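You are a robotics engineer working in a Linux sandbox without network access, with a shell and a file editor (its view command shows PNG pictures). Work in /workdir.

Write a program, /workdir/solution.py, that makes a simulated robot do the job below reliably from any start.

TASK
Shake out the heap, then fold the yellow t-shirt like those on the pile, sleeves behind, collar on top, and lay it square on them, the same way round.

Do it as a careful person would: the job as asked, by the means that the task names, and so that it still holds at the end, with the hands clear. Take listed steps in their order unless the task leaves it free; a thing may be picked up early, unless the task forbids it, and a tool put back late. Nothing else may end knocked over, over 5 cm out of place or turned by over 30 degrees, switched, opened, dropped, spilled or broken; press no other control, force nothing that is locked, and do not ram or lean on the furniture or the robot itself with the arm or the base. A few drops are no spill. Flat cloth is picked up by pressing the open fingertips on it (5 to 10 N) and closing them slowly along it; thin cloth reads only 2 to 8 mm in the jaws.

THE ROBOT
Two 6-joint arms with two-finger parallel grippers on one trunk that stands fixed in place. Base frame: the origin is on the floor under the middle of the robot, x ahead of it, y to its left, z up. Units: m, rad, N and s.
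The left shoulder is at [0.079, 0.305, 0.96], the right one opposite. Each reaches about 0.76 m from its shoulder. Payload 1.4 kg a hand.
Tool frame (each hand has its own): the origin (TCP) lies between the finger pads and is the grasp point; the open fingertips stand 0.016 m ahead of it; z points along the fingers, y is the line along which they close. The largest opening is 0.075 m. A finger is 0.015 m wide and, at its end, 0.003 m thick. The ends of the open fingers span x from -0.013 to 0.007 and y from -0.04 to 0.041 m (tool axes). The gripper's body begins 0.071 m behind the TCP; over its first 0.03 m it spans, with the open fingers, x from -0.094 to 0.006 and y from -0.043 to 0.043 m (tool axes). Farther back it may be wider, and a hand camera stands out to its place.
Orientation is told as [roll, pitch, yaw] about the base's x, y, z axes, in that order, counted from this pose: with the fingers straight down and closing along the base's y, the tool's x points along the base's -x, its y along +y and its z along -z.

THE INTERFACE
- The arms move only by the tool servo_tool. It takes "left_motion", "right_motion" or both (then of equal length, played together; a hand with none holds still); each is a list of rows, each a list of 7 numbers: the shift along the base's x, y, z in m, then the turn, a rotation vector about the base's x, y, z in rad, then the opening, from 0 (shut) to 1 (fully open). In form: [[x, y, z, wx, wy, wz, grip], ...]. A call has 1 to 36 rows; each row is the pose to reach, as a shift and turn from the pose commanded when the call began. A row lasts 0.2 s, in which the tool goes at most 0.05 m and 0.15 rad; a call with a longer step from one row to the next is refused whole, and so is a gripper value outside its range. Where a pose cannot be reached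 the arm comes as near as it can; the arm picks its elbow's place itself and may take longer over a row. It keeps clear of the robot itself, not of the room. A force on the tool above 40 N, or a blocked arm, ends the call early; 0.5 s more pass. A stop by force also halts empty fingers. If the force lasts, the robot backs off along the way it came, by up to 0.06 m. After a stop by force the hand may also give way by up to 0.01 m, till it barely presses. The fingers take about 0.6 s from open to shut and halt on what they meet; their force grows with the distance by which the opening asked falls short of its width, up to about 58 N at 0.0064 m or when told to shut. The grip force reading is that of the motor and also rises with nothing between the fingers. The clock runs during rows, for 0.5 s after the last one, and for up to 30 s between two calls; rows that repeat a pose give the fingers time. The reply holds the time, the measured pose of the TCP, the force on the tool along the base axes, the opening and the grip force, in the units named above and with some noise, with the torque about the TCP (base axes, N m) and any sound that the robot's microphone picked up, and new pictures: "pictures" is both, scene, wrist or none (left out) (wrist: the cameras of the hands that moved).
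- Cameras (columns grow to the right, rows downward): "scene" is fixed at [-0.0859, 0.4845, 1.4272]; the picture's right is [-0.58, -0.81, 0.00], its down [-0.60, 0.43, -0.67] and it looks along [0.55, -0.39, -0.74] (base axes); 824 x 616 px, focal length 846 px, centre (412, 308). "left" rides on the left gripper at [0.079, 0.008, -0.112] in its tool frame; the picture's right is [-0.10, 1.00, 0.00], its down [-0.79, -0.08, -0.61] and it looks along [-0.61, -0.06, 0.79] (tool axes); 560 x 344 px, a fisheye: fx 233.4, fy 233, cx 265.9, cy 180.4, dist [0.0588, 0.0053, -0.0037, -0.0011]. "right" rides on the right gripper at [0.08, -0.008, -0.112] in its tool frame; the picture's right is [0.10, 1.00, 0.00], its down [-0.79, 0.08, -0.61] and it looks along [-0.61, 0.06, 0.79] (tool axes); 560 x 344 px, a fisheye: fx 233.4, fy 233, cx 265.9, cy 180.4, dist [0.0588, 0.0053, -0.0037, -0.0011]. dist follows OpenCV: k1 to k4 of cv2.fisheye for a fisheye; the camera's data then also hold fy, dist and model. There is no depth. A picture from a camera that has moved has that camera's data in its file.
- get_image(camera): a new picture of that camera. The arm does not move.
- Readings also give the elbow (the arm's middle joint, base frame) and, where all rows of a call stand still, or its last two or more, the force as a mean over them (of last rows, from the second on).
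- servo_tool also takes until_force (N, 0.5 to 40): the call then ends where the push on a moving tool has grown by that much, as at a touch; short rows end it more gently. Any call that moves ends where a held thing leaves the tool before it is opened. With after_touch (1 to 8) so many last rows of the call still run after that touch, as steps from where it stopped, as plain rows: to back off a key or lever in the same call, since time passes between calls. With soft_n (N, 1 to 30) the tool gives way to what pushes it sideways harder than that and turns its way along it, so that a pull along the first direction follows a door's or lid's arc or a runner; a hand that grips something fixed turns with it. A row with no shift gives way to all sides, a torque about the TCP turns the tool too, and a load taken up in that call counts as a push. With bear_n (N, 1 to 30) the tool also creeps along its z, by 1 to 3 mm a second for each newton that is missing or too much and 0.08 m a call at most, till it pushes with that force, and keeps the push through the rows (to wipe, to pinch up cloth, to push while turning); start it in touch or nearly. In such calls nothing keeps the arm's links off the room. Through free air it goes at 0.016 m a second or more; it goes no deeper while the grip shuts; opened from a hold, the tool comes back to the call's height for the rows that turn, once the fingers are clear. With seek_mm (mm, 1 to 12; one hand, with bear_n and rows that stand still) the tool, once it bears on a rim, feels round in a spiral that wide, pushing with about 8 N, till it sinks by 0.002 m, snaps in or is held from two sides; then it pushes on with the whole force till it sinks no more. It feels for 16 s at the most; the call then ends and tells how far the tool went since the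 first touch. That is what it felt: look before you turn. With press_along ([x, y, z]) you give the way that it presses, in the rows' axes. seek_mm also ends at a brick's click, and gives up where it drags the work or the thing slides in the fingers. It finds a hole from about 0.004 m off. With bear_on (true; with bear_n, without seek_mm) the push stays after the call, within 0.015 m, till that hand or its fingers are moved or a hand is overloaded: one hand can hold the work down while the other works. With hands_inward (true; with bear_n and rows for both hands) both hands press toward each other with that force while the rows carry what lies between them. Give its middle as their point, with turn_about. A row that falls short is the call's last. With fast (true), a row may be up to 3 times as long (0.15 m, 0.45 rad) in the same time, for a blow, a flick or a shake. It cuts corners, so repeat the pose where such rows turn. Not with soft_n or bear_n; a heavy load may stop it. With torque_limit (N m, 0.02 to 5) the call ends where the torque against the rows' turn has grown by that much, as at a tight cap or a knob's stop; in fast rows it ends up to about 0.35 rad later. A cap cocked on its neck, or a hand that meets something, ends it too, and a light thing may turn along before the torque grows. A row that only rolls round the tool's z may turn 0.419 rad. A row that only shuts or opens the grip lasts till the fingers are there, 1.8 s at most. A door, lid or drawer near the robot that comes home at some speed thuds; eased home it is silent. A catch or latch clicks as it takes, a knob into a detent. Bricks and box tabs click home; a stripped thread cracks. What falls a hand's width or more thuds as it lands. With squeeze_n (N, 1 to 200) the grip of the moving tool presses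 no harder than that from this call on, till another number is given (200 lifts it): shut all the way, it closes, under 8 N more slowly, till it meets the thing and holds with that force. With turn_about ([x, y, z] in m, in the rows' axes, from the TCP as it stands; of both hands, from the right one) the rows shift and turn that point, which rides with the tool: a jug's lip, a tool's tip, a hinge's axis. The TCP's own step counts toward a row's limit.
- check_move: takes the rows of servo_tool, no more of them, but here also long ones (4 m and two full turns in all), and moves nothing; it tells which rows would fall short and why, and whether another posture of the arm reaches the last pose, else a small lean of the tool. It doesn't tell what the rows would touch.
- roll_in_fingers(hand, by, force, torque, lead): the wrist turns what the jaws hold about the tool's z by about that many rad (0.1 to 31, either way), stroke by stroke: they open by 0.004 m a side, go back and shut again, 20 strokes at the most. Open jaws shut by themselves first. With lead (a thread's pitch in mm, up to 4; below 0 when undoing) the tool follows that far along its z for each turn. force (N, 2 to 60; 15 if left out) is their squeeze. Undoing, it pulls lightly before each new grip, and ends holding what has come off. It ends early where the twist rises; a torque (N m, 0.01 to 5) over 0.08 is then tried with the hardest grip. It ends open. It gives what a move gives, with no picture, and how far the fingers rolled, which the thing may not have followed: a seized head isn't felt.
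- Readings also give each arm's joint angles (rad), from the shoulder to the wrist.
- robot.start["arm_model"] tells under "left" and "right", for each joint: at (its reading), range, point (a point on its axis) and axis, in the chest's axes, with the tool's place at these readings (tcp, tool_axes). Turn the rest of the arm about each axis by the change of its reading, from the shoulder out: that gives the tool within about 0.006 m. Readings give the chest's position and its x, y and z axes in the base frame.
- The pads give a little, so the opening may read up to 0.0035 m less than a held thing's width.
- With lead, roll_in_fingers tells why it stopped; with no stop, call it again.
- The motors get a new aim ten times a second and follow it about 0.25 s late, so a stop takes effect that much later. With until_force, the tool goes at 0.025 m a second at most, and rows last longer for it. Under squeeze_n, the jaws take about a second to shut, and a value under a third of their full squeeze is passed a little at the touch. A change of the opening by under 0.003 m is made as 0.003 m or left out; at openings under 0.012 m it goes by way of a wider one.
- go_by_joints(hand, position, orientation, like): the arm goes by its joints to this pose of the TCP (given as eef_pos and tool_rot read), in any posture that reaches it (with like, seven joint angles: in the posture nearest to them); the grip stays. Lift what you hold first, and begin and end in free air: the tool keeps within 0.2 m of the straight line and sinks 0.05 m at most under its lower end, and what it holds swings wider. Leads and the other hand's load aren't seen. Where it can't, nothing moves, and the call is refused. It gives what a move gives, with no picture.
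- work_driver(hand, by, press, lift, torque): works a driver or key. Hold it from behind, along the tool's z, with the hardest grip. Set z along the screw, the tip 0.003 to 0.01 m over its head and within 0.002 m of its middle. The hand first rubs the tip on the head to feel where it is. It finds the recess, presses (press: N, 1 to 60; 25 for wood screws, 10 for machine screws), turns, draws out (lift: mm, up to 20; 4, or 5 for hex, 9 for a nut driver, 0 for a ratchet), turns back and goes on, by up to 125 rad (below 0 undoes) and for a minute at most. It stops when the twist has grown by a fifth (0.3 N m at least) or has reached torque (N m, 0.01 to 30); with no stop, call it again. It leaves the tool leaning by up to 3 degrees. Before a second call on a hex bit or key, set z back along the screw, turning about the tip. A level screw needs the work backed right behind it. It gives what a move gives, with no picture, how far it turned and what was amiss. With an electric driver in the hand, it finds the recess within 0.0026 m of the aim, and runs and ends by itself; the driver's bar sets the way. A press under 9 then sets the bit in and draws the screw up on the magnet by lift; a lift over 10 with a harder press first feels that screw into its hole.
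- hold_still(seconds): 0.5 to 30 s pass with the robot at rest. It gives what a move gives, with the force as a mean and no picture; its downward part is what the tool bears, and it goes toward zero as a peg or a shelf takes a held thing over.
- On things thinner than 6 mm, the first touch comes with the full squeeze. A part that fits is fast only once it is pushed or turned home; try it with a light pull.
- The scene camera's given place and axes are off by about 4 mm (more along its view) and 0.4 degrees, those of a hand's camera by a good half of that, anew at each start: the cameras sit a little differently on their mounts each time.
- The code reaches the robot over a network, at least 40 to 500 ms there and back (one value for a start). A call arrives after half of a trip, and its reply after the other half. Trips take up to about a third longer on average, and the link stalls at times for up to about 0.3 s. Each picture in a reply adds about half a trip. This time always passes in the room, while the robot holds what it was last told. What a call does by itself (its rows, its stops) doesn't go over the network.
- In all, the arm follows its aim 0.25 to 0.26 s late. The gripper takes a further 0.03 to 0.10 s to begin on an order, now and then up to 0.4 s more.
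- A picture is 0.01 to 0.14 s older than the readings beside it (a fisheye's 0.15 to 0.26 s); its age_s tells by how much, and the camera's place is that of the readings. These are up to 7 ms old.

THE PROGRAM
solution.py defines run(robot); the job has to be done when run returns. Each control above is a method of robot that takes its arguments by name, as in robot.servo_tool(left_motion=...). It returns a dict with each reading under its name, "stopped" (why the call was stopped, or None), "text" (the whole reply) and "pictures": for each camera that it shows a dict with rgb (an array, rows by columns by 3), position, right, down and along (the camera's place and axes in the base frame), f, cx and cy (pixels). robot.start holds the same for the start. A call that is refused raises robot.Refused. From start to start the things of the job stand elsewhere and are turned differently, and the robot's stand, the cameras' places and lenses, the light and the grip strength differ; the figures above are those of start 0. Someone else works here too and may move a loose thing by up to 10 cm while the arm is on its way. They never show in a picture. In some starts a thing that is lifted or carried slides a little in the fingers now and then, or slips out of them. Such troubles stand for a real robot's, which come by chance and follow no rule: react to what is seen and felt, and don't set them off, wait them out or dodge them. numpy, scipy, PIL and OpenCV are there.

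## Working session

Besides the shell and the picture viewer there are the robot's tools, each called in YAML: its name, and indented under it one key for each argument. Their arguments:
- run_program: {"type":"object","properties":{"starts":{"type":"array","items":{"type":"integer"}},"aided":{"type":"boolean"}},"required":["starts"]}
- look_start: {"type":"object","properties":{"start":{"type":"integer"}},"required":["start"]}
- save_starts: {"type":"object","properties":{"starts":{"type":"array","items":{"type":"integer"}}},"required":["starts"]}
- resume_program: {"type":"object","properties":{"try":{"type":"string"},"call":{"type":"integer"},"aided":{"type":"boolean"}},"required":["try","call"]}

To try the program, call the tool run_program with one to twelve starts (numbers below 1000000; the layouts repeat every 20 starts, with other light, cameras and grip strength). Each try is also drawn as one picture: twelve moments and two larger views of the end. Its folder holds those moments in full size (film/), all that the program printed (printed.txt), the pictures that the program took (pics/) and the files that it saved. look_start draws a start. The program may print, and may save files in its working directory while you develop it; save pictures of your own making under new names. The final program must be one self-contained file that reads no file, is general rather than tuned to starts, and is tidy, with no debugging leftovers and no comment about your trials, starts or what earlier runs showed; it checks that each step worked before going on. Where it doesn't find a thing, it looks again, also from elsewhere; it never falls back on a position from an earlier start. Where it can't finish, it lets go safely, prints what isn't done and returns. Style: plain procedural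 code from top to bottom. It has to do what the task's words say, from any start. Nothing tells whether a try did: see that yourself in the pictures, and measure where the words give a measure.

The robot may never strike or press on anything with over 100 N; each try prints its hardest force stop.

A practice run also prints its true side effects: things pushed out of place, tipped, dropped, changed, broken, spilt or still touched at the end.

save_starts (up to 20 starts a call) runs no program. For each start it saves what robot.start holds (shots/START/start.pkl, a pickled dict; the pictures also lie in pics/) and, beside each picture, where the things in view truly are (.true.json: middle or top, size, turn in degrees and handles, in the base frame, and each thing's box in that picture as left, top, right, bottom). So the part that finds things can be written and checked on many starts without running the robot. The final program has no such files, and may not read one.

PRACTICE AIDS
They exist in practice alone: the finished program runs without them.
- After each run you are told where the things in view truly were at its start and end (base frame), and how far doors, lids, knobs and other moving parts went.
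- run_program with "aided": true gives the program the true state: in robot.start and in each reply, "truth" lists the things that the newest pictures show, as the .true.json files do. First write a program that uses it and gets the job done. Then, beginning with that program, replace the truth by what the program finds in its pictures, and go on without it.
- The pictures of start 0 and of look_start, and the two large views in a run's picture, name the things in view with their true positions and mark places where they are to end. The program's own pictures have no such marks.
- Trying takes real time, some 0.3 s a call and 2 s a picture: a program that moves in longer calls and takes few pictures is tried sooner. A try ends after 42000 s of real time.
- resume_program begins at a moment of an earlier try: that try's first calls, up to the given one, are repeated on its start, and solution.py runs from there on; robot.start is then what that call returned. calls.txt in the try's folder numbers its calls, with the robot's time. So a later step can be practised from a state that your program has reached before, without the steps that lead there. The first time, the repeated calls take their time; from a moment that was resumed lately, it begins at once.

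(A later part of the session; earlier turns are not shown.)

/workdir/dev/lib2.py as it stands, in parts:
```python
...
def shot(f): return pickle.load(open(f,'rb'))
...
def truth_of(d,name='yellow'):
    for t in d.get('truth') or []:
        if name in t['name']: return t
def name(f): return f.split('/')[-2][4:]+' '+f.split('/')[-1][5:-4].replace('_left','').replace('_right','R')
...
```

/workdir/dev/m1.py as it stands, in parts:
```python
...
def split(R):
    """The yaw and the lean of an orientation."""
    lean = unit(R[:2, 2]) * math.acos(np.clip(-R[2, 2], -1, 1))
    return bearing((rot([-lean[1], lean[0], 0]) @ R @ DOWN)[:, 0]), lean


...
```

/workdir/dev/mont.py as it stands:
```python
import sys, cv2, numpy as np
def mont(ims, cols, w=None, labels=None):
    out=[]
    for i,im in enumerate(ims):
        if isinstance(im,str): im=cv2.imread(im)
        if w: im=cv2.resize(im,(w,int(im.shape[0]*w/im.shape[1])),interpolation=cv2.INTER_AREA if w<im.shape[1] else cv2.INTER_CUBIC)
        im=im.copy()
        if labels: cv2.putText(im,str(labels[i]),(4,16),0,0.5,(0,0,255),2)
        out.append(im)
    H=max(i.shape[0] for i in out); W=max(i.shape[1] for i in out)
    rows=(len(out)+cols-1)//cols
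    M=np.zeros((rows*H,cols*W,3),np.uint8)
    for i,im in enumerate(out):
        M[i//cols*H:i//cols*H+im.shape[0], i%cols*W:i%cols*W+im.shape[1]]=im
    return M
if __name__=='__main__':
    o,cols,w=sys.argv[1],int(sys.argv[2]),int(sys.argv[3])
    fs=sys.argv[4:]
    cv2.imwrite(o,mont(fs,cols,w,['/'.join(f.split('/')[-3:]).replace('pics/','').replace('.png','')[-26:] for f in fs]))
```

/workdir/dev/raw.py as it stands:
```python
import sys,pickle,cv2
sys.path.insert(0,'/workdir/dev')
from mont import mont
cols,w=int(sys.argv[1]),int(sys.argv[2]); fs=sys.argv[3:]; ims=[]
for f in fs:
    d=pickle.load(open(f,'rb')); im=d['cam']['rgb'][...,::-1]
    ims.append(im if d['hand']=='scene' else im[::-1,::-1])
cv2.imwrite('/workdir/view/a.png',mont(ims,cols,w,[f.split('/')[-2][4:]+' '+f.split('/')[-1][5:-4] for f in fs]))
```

View /workdir/view/a.png

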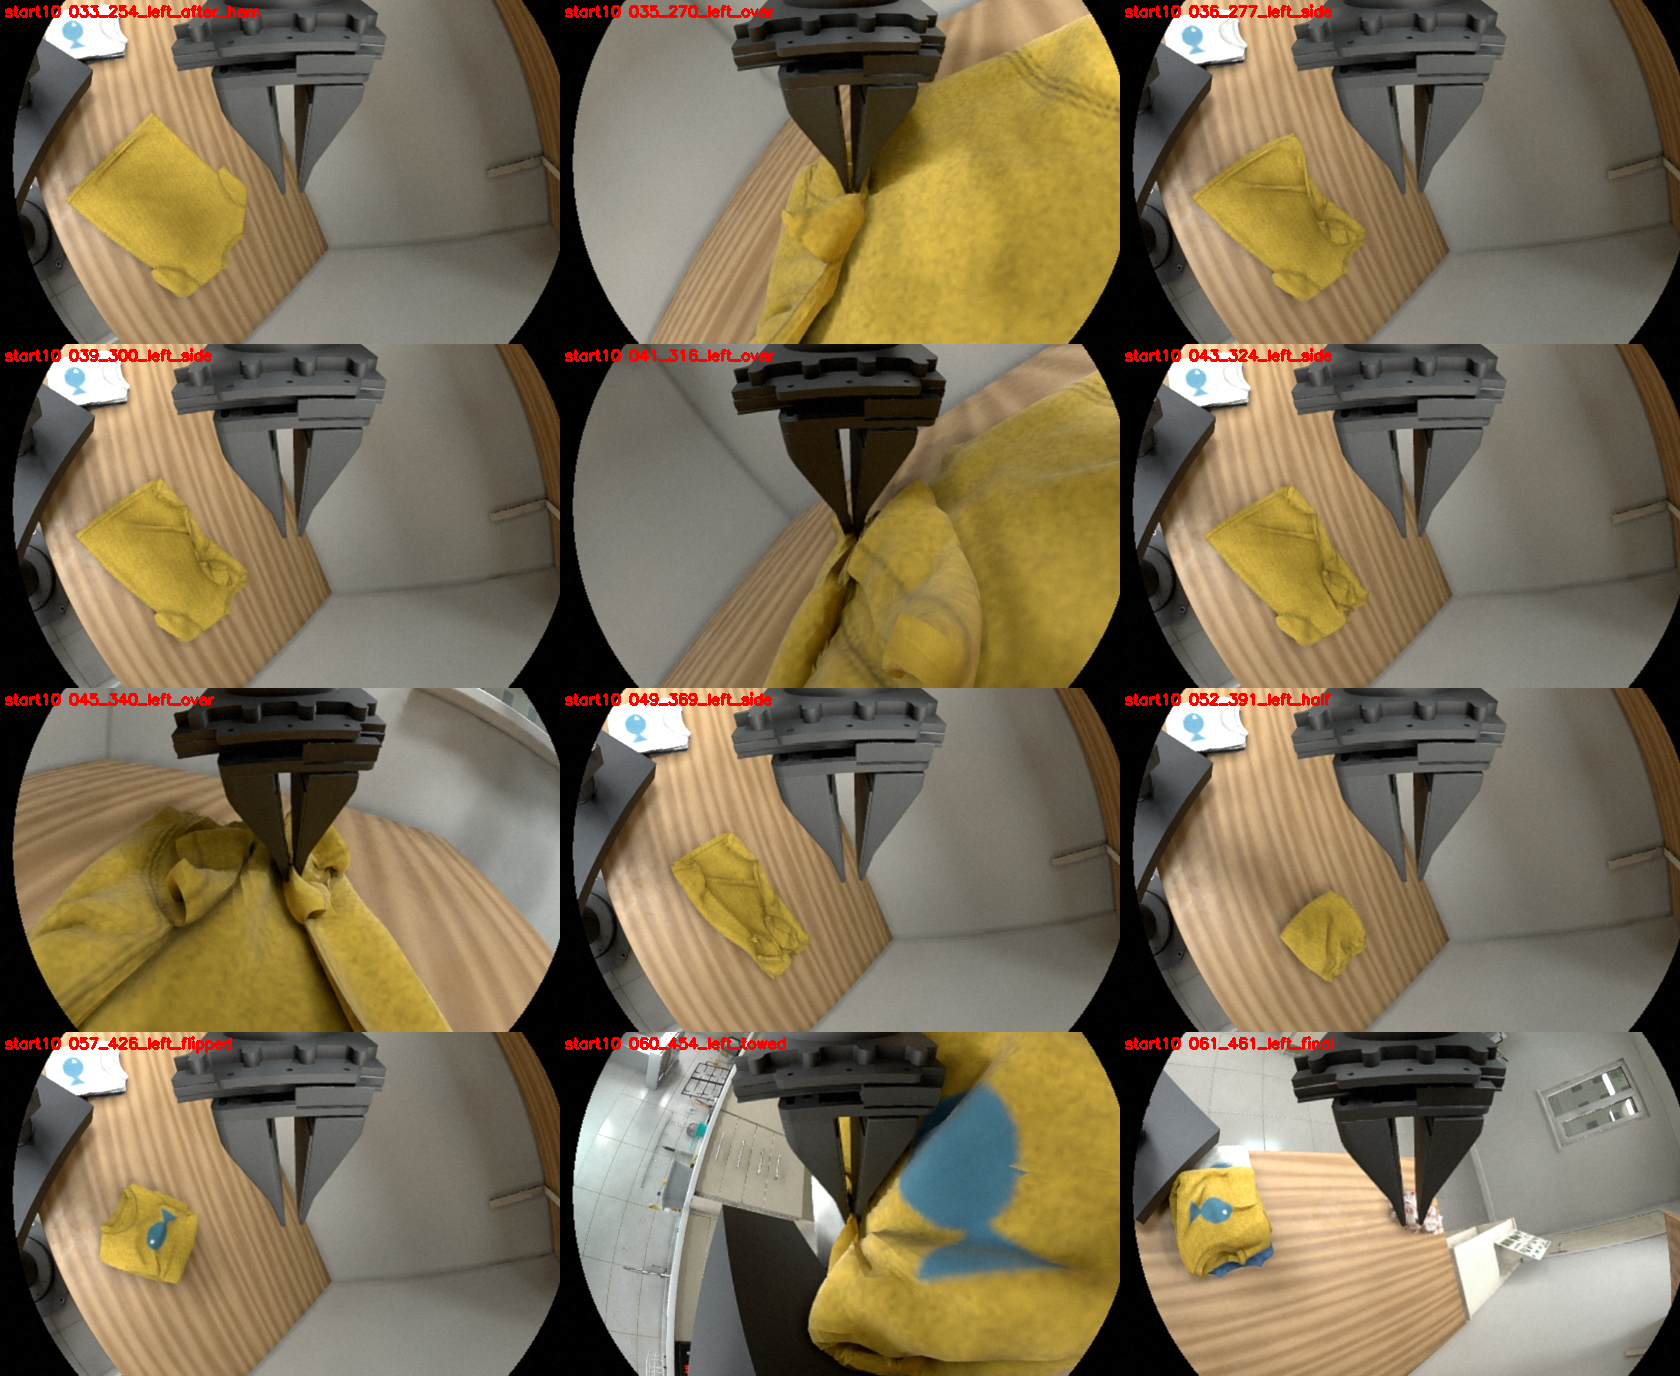

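View /workdir/runs/019_start10/film.png

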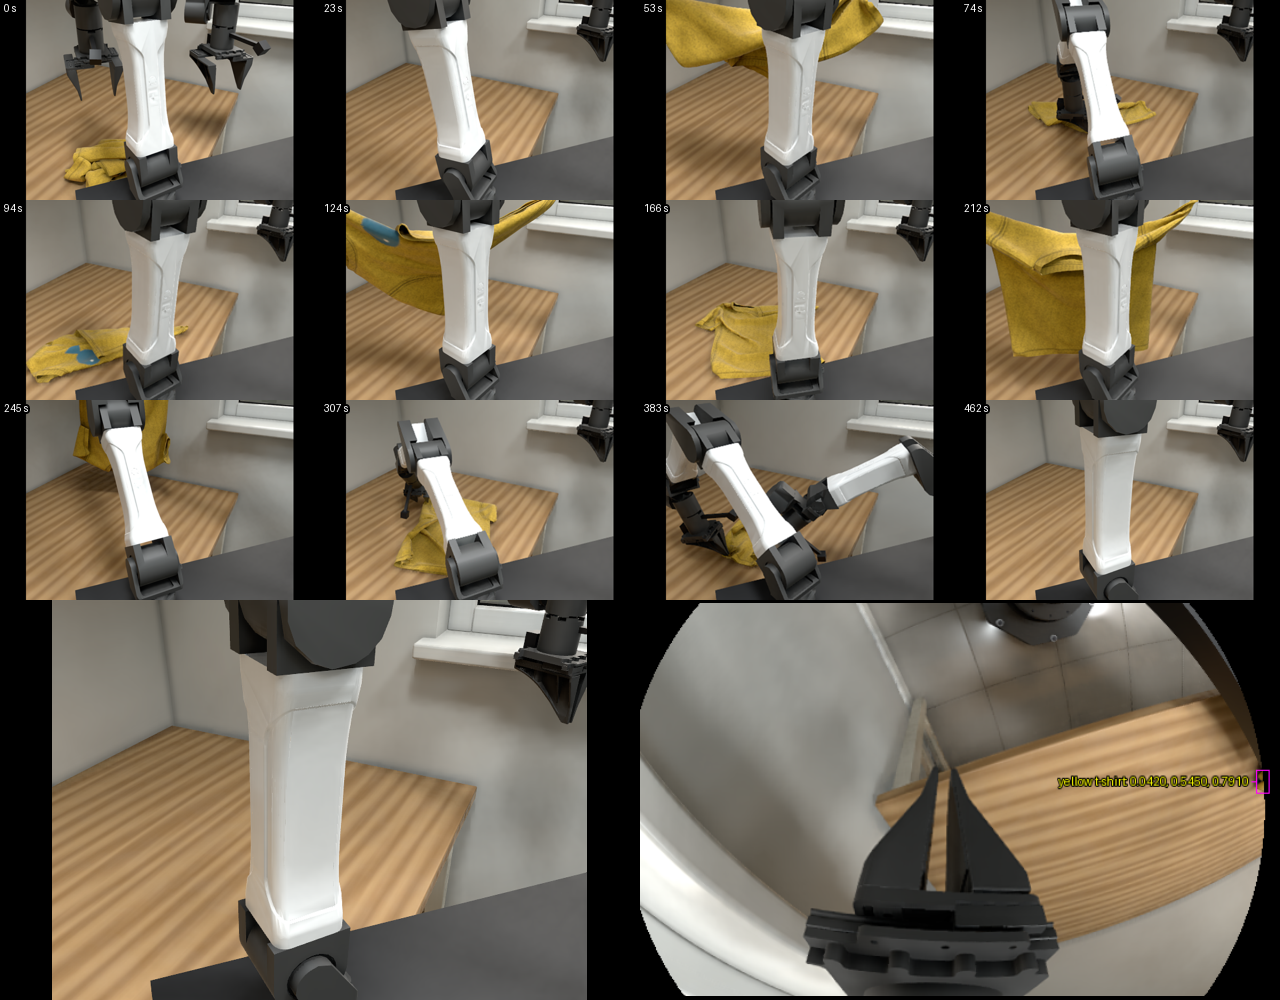

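```bash
cd /workdir; python3 - <<'E'
import sys; sys.path.insert(0,'dev')
from lib2 import *
for f in sorted(glob.glob('runs/019_start10/shot_0[56]*')):
    d=shot(f)
    if int(f.split('_')[2])<55: continue
    print(f)
    for t in d['truth']: print('   ',t)
E
python3 dev/raw.py 2 840 runs/019_start10/shot_0{55,56,59,61}*; ls runs/019_start10/film
```

```text
runs/019_start10/shot_055_418_left_pile.pkl
    {'name': 'yellow t-shirt', 'centre': [0.428, 0.258, 0.756], 'corners': [[0.318, 0.163, 0.747], [0.512, 0.164, 0.749], [0.5, 0.357, 0.746], [0.324, 0.362, 0.749]], 'top_z': 0.789, 'own_corners': [[0.352, 0.179, 0.753], [0.358, 0.349, 0.747], [0.392, 0.287, 0.747], [0.388, 0.178, 0.752]], 'lies_open': 0.31, 'neck': [0.313, 0.284, 0.742]}
runs/019_start10/shot_056_421_left_pileclose.pkl
    {'name': 'yellow t-shirt', 'centre': [0.428, 0.258, 0.756], 'corners': [[0.318, 0.163, 0.747], [0.512, 0.164, 0.749], [0.5, 0.357, 0.746], [0.324, 0.362, 0.749]], 'top_z': 0.789, 'own_corners': [[0.352, 0.179, 0.753], [0.358, 0.349, 0.747], [0.392, 0.287, 0.747], [0.388, 0.178, 0.752]], 'lies_open': 0.31, 'neck': [0.313, 0.284, 0.742]}
    {'name': 'folded white t-shirt', 'centre': [0.048, 0.572, 0.771], 'size': [0.189, 0.229, 0.021], 'yaw': -40.0, 'tilt': 0, 'foot_top_z': [0.761, 0.782]}
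    {'name': 'folded blue t-shirt', 'centre': [0.05, 0.586, 0.75], 'size': [0.189, 0.229, 0.021], 'yaw': -42.0, 'tilt': 0, 'foot_top_z': [0.738, 0.762]}
runs/019_start10/shot_057_426_left_flipped.pkl
    {'name': 'yellow t-shirt', 'centre': [0.428, 0.258, 0.756], 'corners': [[0.318, 0.163, 0.747], [0.512, 0.164, 0.749], [0.5, 0.357, 0.746], [0.324, 0.362, 0.749]], 'top_z': 0.789, 'own_corners': [[0.352, 0.179, 0.753], [0.358, 0.349, 0.747], [0.392, 0.287, 0.747], [0.388, 0.178, 0.752]], 'lies_open': 0.31, 'neck': [0.313, 0.284, 0.742]}
runs/019_start10/shot_058_433_left_hover.pkl
    {'name': 'yellow t-shirt', 'centre': [0.428, 0.258, 0.756], 'corners': [[0.318, 0.163, 0.747], [0.512, 0.164, 0.749], [0.5, 0.357, 0.746], [0.324, 0.362, 0.749]], 'top_z': 0.789, 'own_corners': [[0.352, 0.179, 0.753], [0.358, 0.349, 0.747], [0.392, 0.287, 0.747], [0.388, 0.178, 0.752]], 'lies_open': 0.31, 'neck': [0.313, 0.284, 0.742]}
runs/019_start10/shot_059_449_left_foot.pkl
    {'name': 'yellow t-shirt', 'centre': [0.231, 0.795, 0.753], 'corners': [[0.166, 0.693, 0.753], [0.353, 0.71, 0.746], [0.325, 0.904, 0.746], [0.129, 0.872, 0.758]], 'top_z': 0.787, 'own_corners': [[0.295, 0.888, 0.753], [0.317, 0.721, 0.749], [0.275, 0.776, 0.746], [0.258, 0.882, 0.752]], 'lies_open': 0.31, 'neck': [0.353, 0.788, 0.742]}
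    {'name': 'folded blue t-shirt', 'centre': [0.05, 0.586, 0.75], 'size': [0.189, 0.229, 0.021], 'yaw': -42.0, 'tilt': 0, 'foot_top_z': [0.738, 0.762]}
    {'name': 'folded white t-shirt', 'centre': [0.048, 0.572, 0.771], 'size': [0.189, 0.229, 0.021], 'yaw': -40.0, 'tilt': 0, 'foot_top_z': [0.761, 0.782]}
runs/019_start10/shot_060_454_left_towed.pkl
    {'name': 'yellow t-shirt', 'centre': [0.04, 0.543, 0.792], 'corners': [[-0.084, 0.532, 0.798], [0.069, 0.432, 0.792], [0.183, 0.566, 0.766], [0.02, 0.677, 0.778]], 'top_z': 0.831, 'own_corners': [[0.023, 0.651, 0.781], [0.158, 0.551, 0.769], [0.082, 0.559, 0.788], [0.003, 0.624, 0.796]], 'lies_open': 0.28, 'neck': [0.123, 0.615, 0.762]}
    {'name': 'folded white t-shirt', 'centre': [0.0, 0.512, 0.772], 'size': [0.189, 0.229, 0.021], 'yaw': -39.0, 'tilt': 1, 'foot_top_z': [0.759, 0.784]}
    {'name': 'folded blue t-shirt', 'centre': [0.047, 0.58, 0.75], 'size': [0.189, 0.229, 0.021], 'yaw': -42.0, 'tilt': 0, 'foot_top_z': [0.738, 0.763]}
runs/019_start10/shot_061_461_left_final.pkl
    {'name': 'yellow t-shirt', 'centre': [0.042, 0.545, 0.791], 'corners': [[-0.082, 0.526, 0.799], [0.07, 0.431, 0.791], [0.184, 0.562, 0.759], [0.023, 0.677, 0.765]], 'top_z': 0.83, 'own_corners': [[0.026, 0.65, 0.773], [0.159, 0.549, 0.765], [0.084, 0.558, 0.786], [0.005, 0.627, 0.793]], 'lies_open': 0.29, 'neck': [0.122, 0.611, 0.762]}
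00_0s.png
01_23s.png
02_53s.png
03_74s.png
04_94s.png
05_124s.png
06_166s.png
07_212s.png
08_245s.png
09_307s.png
10_383s.png
11_462s.png
```

View /workdir/view/a.png

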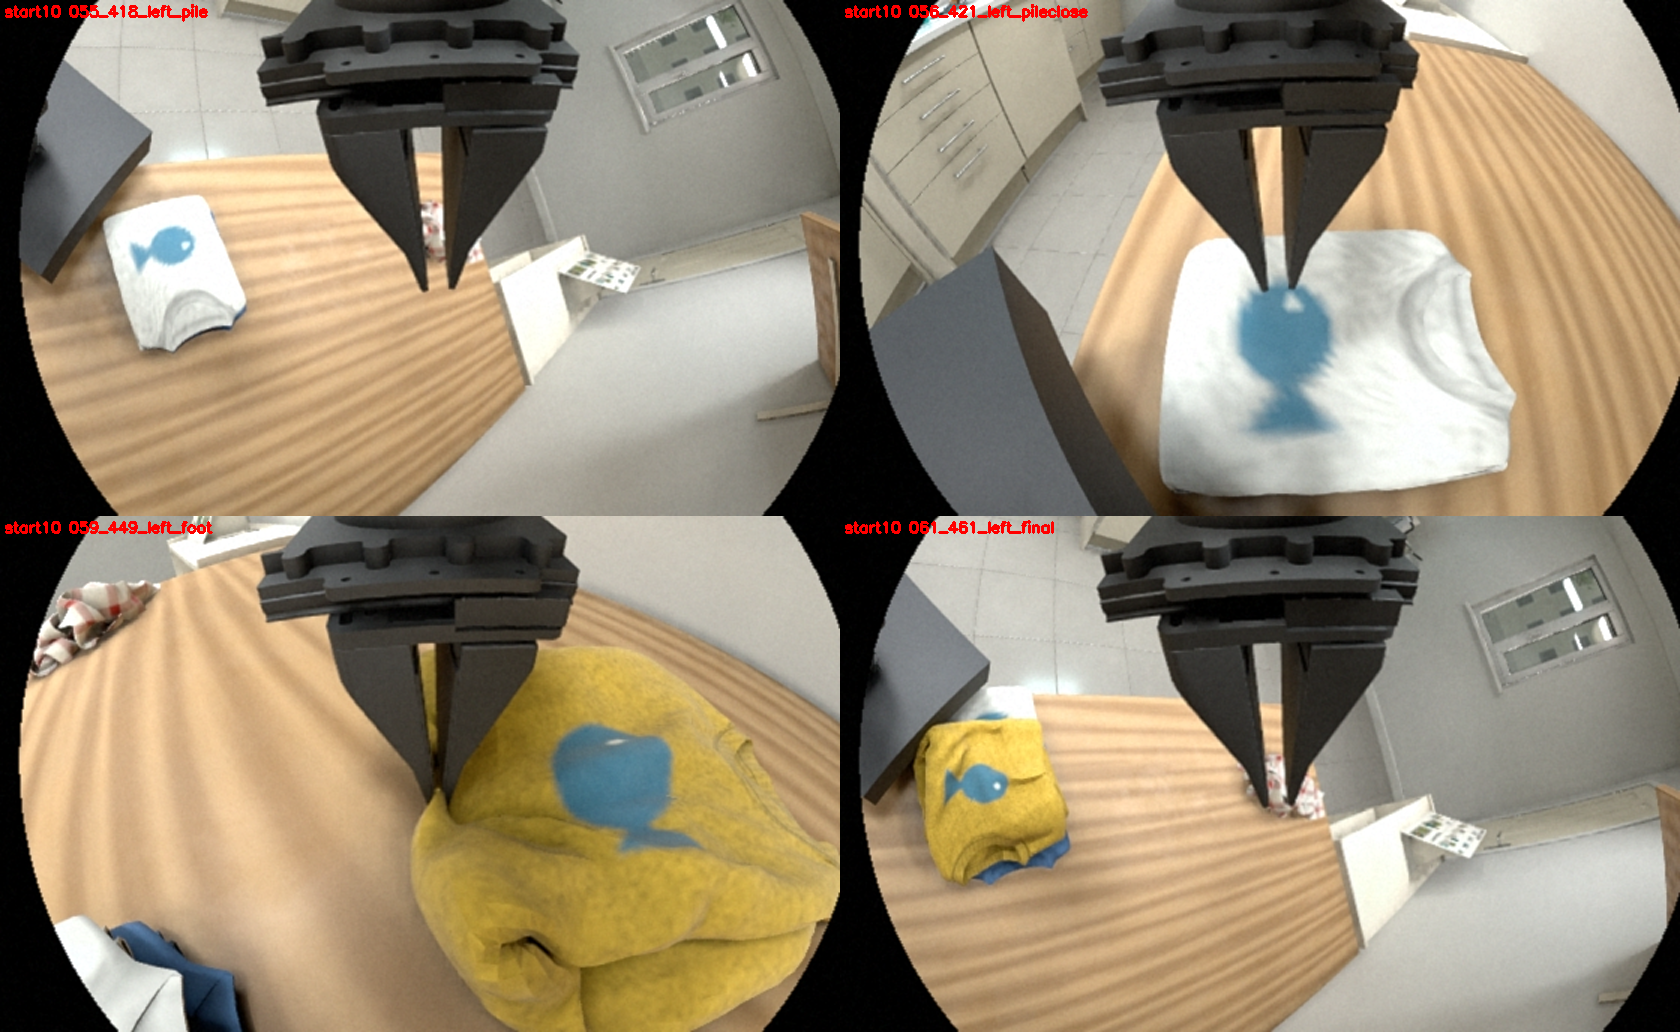

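```bash
cd /workdir; for d in 011 012 013 014 015; do echo == $d; ls runs/${d}_start10 | grep shot | tr '\n' ' '; echo; done; python3 - <<'E'
import sys; sys.path.insert(0,'dev')
from lib2 import *
for r in ('013','014','015'):
  for f in sorted(glob.glob('runs/%s_start10/shot_*'%r)):
    d=shot(f)
    if 'hover' in f or 'shut' in f: continue
    t=truth_of(d); w=truth_of(d,'white')
    print(name(f),r, t and (t['top_z'],t['lies_open'],t['centre']), w and w['centre'])
E
```

```text
== 011

== 012
shot_198_01_left_begin.pkl shot_202_02_left_hover.pkl shot_204_03_left_shut.pkl shot_207_04_left_over.pkl shot_214_05_left_sleeve.pkl shot_219_06_left_hover.pkl shot_223_07_left_shut.pkl shot_225_08_left_over.pkl shot_232_09_left_corner.pkl shot_237_10_left_hover.pkl shot_241_11_left_shut.pkl shot_243_12_left_over.pkl shot_250_13_left_sleeve.pkl shot_255_14_left_hover.pkl shot_260_15_left_shut.pkl shot_262_16_left_over.pkl shot_269_17_left_corner.pkl shot_272_18_left_hover.pkl shot_272_19_right_hover.pkl shot_278_20_left_shut.pkl shot_278_21_right_shut.pkl shot_282_22_left_over.pkl shot_282_23_right_over.pkl shot_287_24_left_half.pkl 
== 013
shot_198_01_left_begin.pkl shot_203_02_left_hover.pkl shot_207_03_left_shut.pkl shot_209_04_left_over.pkl shot_216_05_left_corner.pkl shot_220_06_left_hover.pkl shot_225_07_left_shut.pkl shot_228_08_left_over.pkl shot_229_09_left_over.pkl shot_230_10_left_over.pkl shot_237_11_left_sleeve.pkl shot_242_12_left_hover.pkl shot_246_13_left_shut.pkl shot_249_14_left_over.pkl shot_250_15_left_over.pkl shot_256_16_left_corner.pkl shot_261_17_left_hover.pkl shot_265_18_left_shut.pkl shot_268_19_left_over.pkl shot_274_20_left_sleeve.pkl shot_278_21_left_hover.pkl shot_278_22_right_hover.pkl shot_284_23_left_shut.pkl shot_284_24_right_shut.pkl shot_288_25_left_over.pkl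 shot_288_26_right_over.pkl shot_294_27_left_half.pkl 
== 014
shot_294_01_left_begin.pkl shot_297_02_left_hover.pkl shot_297_03_right_hover.pkl shot_302_04_left_shut.pkl shot_302_05_right_shut.pkl shot_306_06_scene_hang.pkl shot_306_07_right_hang.pkl shot_314_08_left_flipped.pkl shot_321_09_left_hover.pkl shot_326_10_left_shut.pkl shot_335_11_left_towed.pkl shot_342_12_left_pile.pkl 
== 015
shot_338_01_left_mid.pkl shot_341_02_left_towed.pkl shot_346_03_left_pile.pkl 
start10 198_01_begin 013 (0.768, 0.94, [0.478, 0.255, 0.745]) None
start10 209_04_over 013 (0.771, 0.83, [0.472, 0.247, 0.746]) None
start10 216_05_corner 013 (0.77, 0.83, [0.473, 0.248, 0.746]) None
start10 228_08_over 013 (0.789, 0.77, [0.47, 0.238, 0.746]) None
start10 229_09_over 013 (0.787, 0.76, [0.468, 0.236, 0.746]) None
start10 230_10_over 013 (0.775, 0.75, [0.466, 0.232, 0.746]) None
start10 237_11_sleeve 013 (0.769, 0.75, [0.466, 0.232, 0.746]) None
start10 249_14_over 013 (0.776, 0.62, [0.459, 0.243, 0.748]) None
start10 250_15_over 013 (0.778, 0.61, [0.458, 0.245, 0.748]) None
start10 256_16_corner 013 (0.775, 0.62, [0.458, 0.244, 0.748]) None
start10 268_19_over 013 (0.782, 0.51, [0.468, 0.262, 0.749]) None
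start10 274_20_sleeve 013 (0.779, 0.51, [0.466, 0.263, 0.748]) None
start10 288_25_over 013 (0.803, 0.26, [0.547, 0.235, 0.756]) None
start10 288_26R_over 013 (0.803, 0.26, [0.547, 0.235, 0.756]) None
start10 294_27_half 013 (0.788, 0.26, [0.546, 0.235, 0.755]) None
start10 294_01_begin 014 (0.788, 0.26, [0.546, 0.235, 0.755]) None
start10 306_06_scene_hang 014 (0.976, 0.11, [0.335, 0.266, 0.876]) [0.048, 0.572, 0.771]
start10 306_07R_hang 014 (0.976, 0.09, [0.329, 0.266, 0.876]) [0.048, 0.572, 0.771]
start10 314_08_flipped 014 (0.787, 0.29, [0.46, 0.266, 0.756]) None
start10 335_11_towed 014 (0.786, 0.29, [0.201, 0.743, 0.754]) [0.048, 0.572, 0.771]
start10 342_12_pile 014 (0.787, 0.3, [0.202, 0.744, 0.754]) [0.048, 0.572, 0.771]
start10 338_01_mid 015 (0.843, 0.27, [0.124, 0.683, 0.779]) [0.048, 0.572, 0.771]
start10 341_02_towed 015 (0.822, 0.29, [0.018, 0.573, 0.794]) [0.047, 0.572, 0.771]
start10 346_03_pile 015 (0.82, 0.29, [0.018, 0.574, 0.794]) None
```

```bash
cd /workdir; python3 dev/raw.py 4 420 runs/012_start10/shot_*{begin,sleeve,corner,half}.pkl runs/013_start10/shot_*{corner,sleeve,half}.pkl runs/014_start10/shot_*{flipped,towed,7_right_hang}.pkl runs/015_start10/shot_*{mid,pile}.pkl
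```

```text
(no output)
```

View /workdir/view/a.png

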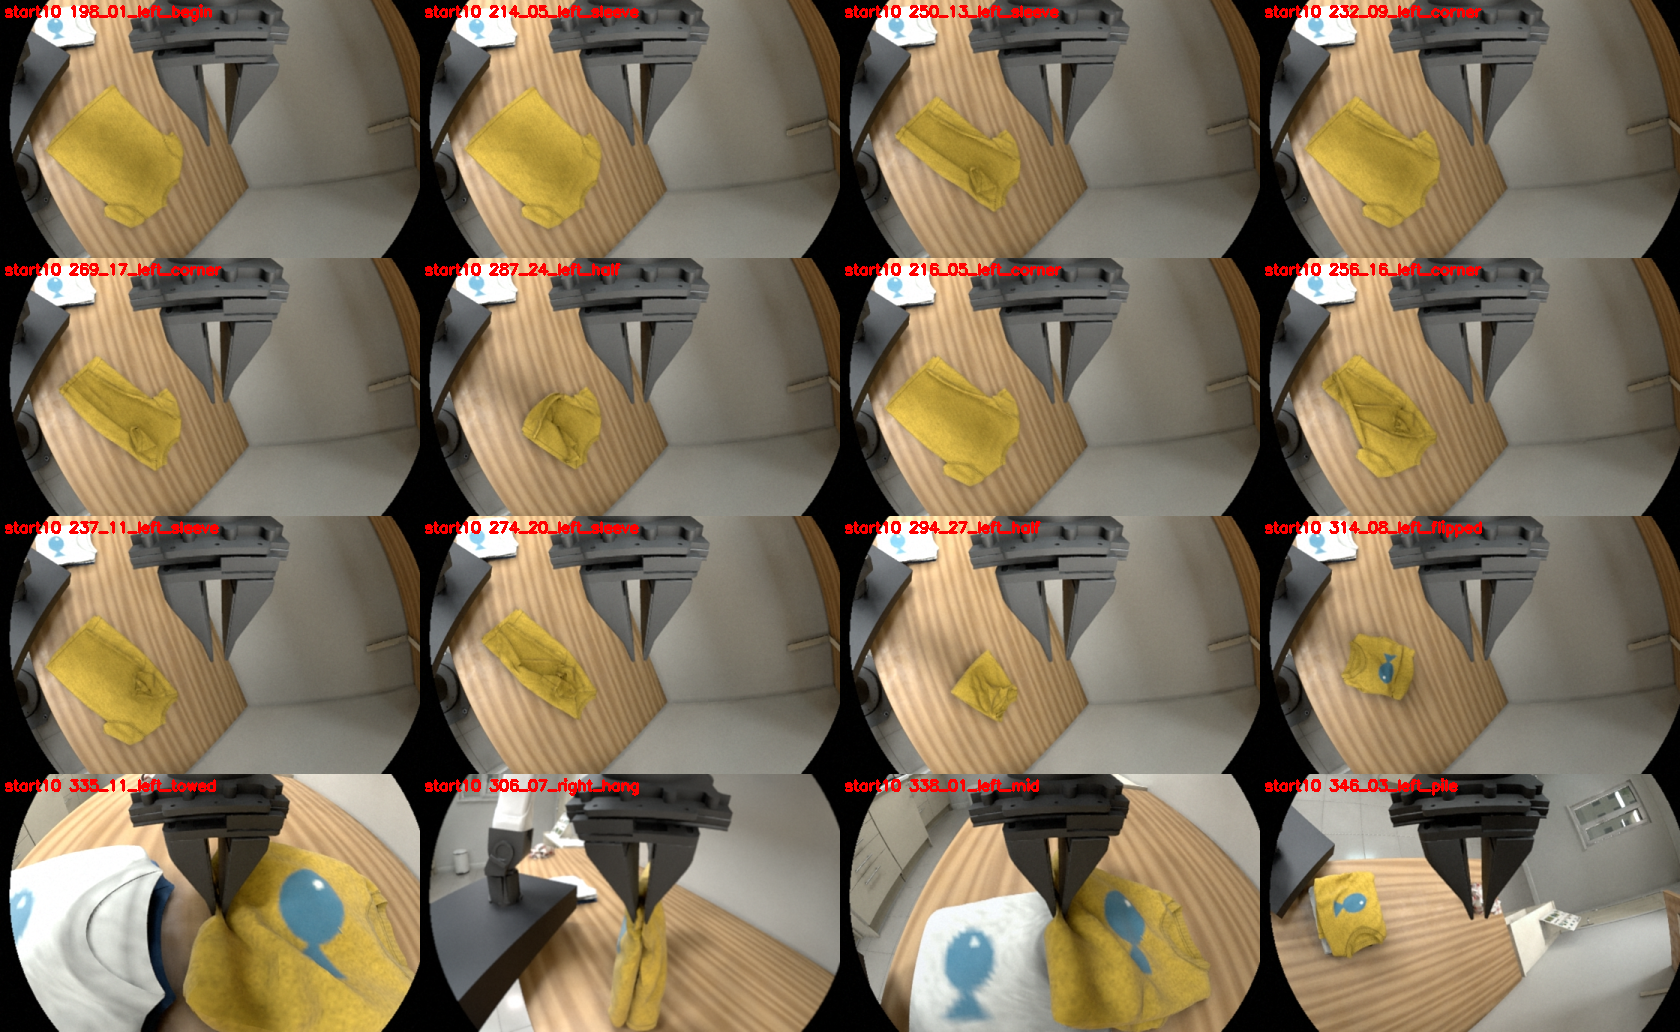

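```bash
cd /workdir; grep -n -A28 'MOVE sleeve' runs/019_start5/log.txt | cut -c1-230 | head -40; grep -n -B3 -A12 'bear_n' runs/013_start10/solution.py | sed -n 1,70p; grep -B2 -A2 -n 'shut' runs/013_start10/log.txt | cut -c1-220 | head -30
```

```text
223:MOVE sleeve 1 [0.22  0.342]
224-PINCH left (array([0.69 , 0.417]), array([-0.35 , -0.937])) (-0.24141901402230778, array([ 0.717, -0.222]))
225-  t=234.3 (12s) left to [0.682 0.418 0.816] y-0.2 [ 0.7 -0.2] err [0.001 0.    0.001] [ 0.004 -0.001  0.008] F [1.1, 0.7, 2.2] open 0.0402   
226-shift left [ 0.01  -0.006] agree 0.95
227-eps [0.005 0.05  0.021]
228-  t=236.2 (15s) left to [0.684 0.413 0.762] y-0.1 [ 0.7 -0.1] err [-0.    -0.001  0.004] [-0.009 -0.003 -0.008] F [-8.1, -1.6, 8.4] open 0.0401   
229-  t=238.4 (39s) left to [0.689 0.392 0.754] y-0.1 [ 0.7 -0.1] err [-0.002  0.023  0.011] [ 0.072 -0.029  0.041] F [3.4, 8.4, 6.1] open 0.0   
230-   TEXT  ['stopped', 'text', 't', "left joints allow a turn about the tool's z of", 'truth', 'pictures']
231-EMPTY ['left']
232-SNAP 34 empty left [[0.24, 0.171, 0.746], [0.348, 0.463, 0.75], [0.661, 0.406, 0.741], [0.542, 0.026, 0.741]] [0.691, 0.175, 0.742] 0.94 0.77
233-  t=239.9 (20s) left to [0.688 0.414 0.805] y-0.1 [ 0.8 -0.1] err [ 0.    -0.002 -0.009] [-0.002  0.     0.005] F [-2.7, -1.6, -2.5] open 0.04   
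234-  t=241.4 (14s) left to [0.682 0.405 0.762] y-0.1 [ 0.7 -0.1] err [0.001 0.002 0.005] [ 0.012 -0.001  0.005] F [4.4, 0.6, 1.9] open 0.04   
235-  t=243.5 (30s) left to [0.687 0.384 0.754] y-0.1 [ 0.7 -0.1] err [0.001 0.026 0.01 ] [ 0.073 -0.026  0.046] F [-2.7, 8.0, 10.0] open 0.0   
236-   TEXT  ['stopped', 'text', 't', "left joints allow a turn about the tool's z of", 'truth', 'pictures']
237-EMPTY ['left']
238-SNAP 35 empty left [[0.24, 0.171, 0.746], [0.348, 0.463, 0.75], [0.66, 0.403, 0.741], [0.542, 0.026, 0.741]] [0.691, 0.175, 0.742] 0.93 0.77
239-  t=245.1 (16s) left to [0.687 0.41  0.804] y-0.1 [ 0.8 -0.1] err [ 0.002 -0.003 -0.01 ] [-0.013  0.002 -0.008] F [0.8, 0.1, -4.2] open 0.04   
240-  t=246.6 (13s) left to [0.681 0.399 0.762] y-0.2 [ 0.7 -0.2] err [0.001 0.003 0.006] [ 0.009 -0.009  0.014] F [0.7, 0.4, 2.5] open 0.04   
241-  t=249.7 (72s) left to [0.684 0.377 0.754] y-0.2 [ 0.7 -0.2] err [0.016 0.002 0.011] [ 0.009 -0.061 -0.016] F [-10.7, -1.2, 10.1] open 0.0   
242-   TEXT  ['stopped', 'text', 't', "left joints allow a turn about the tool's z of", 'truth', 'pictures']
243-EMPTY ['left']
244-SNAP 36 empty left [[0.241, 0.172, 0.747], [0.355, 0.465, 0.75], [0.686, 0.406, 0.743], [0.542, 0.026, 0.741]] [0.691, 0.175, 0.742] 0.93 0.77
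245-  t=251.3 (31s) left to [0.7   0.379 0.804] y-0.3 [ 0.8 -0.2] err [ 0.001 -0.001 -0.008] [-0.009  0.013 -0.008] F [-2.0, -0.7, -2.8] open 0.04   
246-TROUBLE the fingers got no hold on the shirt
247-  t=253.6 (5s) left to [0.664 0.39  0.914] y-0.3 [ 0.8 -0.2] err [ 0.001 -0.001  0.   ] [ 0.01  -0.005  0.006] F [-2.6, -0.3, -3.3] open 0.035   
516-            near = p + 0.016 * (R - R1)[:, 2] + 0.008 * UP
517-            rows[h] = line(S["pose"][h], (near, R1), g, n=3) + [(near, R1, g)] * 4
518-            rows[h] += [(near + opening / 2 * axis * min(1, f + 0.25), R1, g * (1 - f)) for f in (0.25, 0.5, 0.75, 1)]
519:        play(rows, bear_n=press)
520-        for h in empty:
521-            snap(h, "shut")
522-        empty = [h for h in empty if not holds(h)]
523-        if not empty:
524-            return shifts
525-        log("EMPTY", empty)
526-        play({h: line(S["pose"][h], lifted(h, S["pose"][h], 0.04), g, n=3) for h in empty})
527-        bite, press = bite + 0.008, press + 2
528-    raise ValueError("no grip")
529-
530-
531-def release(hands, away=(0, 0), opening=0.035):
5-shift left [ 0.002 -0.002] [-0.006 -0.031  0.014]
6-  t=207.3 (32.3s real) left to [0.339 0.449 0.764] err [ 0.001  0.004 -0.008] [ 0.02  -0.001 -0.005] F [3.6, 1.2, 8.7] open 0.0023 30.9   
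7:SNAP shut left [[0.215, 0.176, 0.742], [0.321, 0.467, 0.749], [0.618, 0.408, 0.741], [0.523, 0.088, 0.741]] [0.662, 0.19, 0.742] 0.94 0.768
8-  t=209.2 (23.4s real) left to [0.305 0.352 0.769] err [ 0.001 -0.005 -0.003] [-0.029  0.002 -0.003] F [0.8, 1.2, 1.4] open 0.0019 30.8   
9-SNAP over left [[0.215, 0.176, 0.742], [0.288, 0.358, 0.759], [0.59, 0.406, 0.741], [0.523, 0.088, 0.741]] [0.661, 0.191, 0.742] 0.83 0.771
--
18-shift left [0.004 0.006] [-0.003 -0.034  0.016]
19-  t=225.7 (42.6s real) left to [0.589 0.396 0.765] err [ 0.007  0.001 -0.01 ] [ 0.006 -0.015 -0.006] F [2.0, 1.6, 7.5] open 0.0023 24.8   
20:SNAP shut left [[0.215, 0.176, 0.742], [0.286, 0.349, 0.752], [0.586, 0.403, 0.74], [0.523, 0.088, 0.741]] [0.661, 0.192, 0.743] 0.83 0.769
21-  t=228.0 (26.8s real) left to [0.551 0.251 0.769] err [ 0.    -0.002 -0.004] [-0.017  0.002  0.01 ] F [0.1, 0.3, 2.2] open 0.0023 24.8   
22-SNAP over left [[0.215, 0.176, 0.742], [0.286, 0.345, 0.752], [0.537, 0.257, 0.751], [0.523, 0.088, 0.741]] [0.661, 0.192, 0.742] 0.77 0.789
--
37-shift left [-0.006  0.006] [-0.    -0.031  0.013]
38-  t=246.9 (46.4s real) left to [0.241 0.198 0.767] err [-0.006  0.005 -0.005] [ 0.019  0.024 -0.008] F [0.1, 0.2, 8.4] open 0.003 27.0   
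39:SNAP shut left [[0.212, 0.199, 0.742], [0.286, 0.345, 0.752], [0.518, 0.214, 0.748], [0.513, 0.088, 0.741]] [0.656, 0.185, 0.742] 0.73 0.769
40-  t=249.0 (23.8s real) left to [0.262 0.297 0.776] err [ 0.004 -0.004 -0.005] [-0.006 -0.021  0.023] F [-3.4, -2.4, 2.2] open 0.003 25.8   
41-SNAP over left [[0.243, 0.289, 0.757], [0.286, 0.345, 0.752], [0.513, 0.217, 0.749], [0.492, 0.104, 0.741]] [0.647, 0.179, 0.744] 0.62 0.776
--
53-shift left [0.008 0.006] [ 0.001 -0.034  0.016]
54-  t=265.9 (42.8s real) left to [0.489 0.083 0.764] err [-0.001  0.001 -0.005] [ 0.009  0.004 -0.002] F [-9.3, 4.7, 6.8] open 0.0023 25.4   
55:SNAP shut left [[0.249, 0.304, 0.755], [0.287, 0.347, 0.752], [0.512, 0.217, 0.749], [0.492, 0.111, 0.741]] [0.646, 0.178, 0.743] 0.61 0.774
56-  t=268.4 (35.6s real) left to [0.538 0.238 0.773] err [-0.002  0.001 -0.008] [0.002 0.019 0.006] F [7.6, 1.0, -2.8] open 0.0023 23.6   
57-SNAP over left [[0.258, 0.315, 0.752], [0.287, 0.347, 0.752], [0.515, 0.221, 0.747], [0.538, 0.193, 0.763]] [0.649, 0.181, 0.742] 0.51 0.782
--
71-  t=284.3 (71.9s real) left to [0.305 0.375 0.767] err [-0.001 -0.009 -0.005] [-0.042 -0.006  0.01 ] F [2.1, 2.1, 7.4] open 0.0034 26.4   
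72-  t=284.3 (71.9s real) right to [0.258 0.268 0.765] err [0.006 0.015 0.001] [ 0.04  -0.023 -0.007] F [-3.4, -6.4, 9.7] open 0.0042 22.4   
73:SNAP shut left [[0.272, 0.319, 0.767], [0.291, 0.339, 0.757], [0.511, 0.22, 0.747], [0.523, 0.192, 0.764]] [0.648, 0.182, 0.742] 0.49 0.778
74:SNAP shut right [[0.272, 0.319, 0.767], [0.291, 0.339, 0.757], [0.511, 0.22, 0.747], [0.523, 0.192, 0.764]] [0.648, 0.182, 0.742] 0.49 0.778
75-  t=288.0 (56.3s real) left to [0.638 0.248 0.784] err [-0.003  0.004 -0.004] [ 0.038  0.01  -0.001] F [-5.1, 0.2, 2.3] open 0.003 26.4   
76-  t=288.0 (56.4s real) right to [0.601 0.163 0.797] err [-0.004 -0.01  -0.011] [-0.041  0.032 -0.005] F [-3.1, -1.7, 2.2] open 0.0038 21.6   
```

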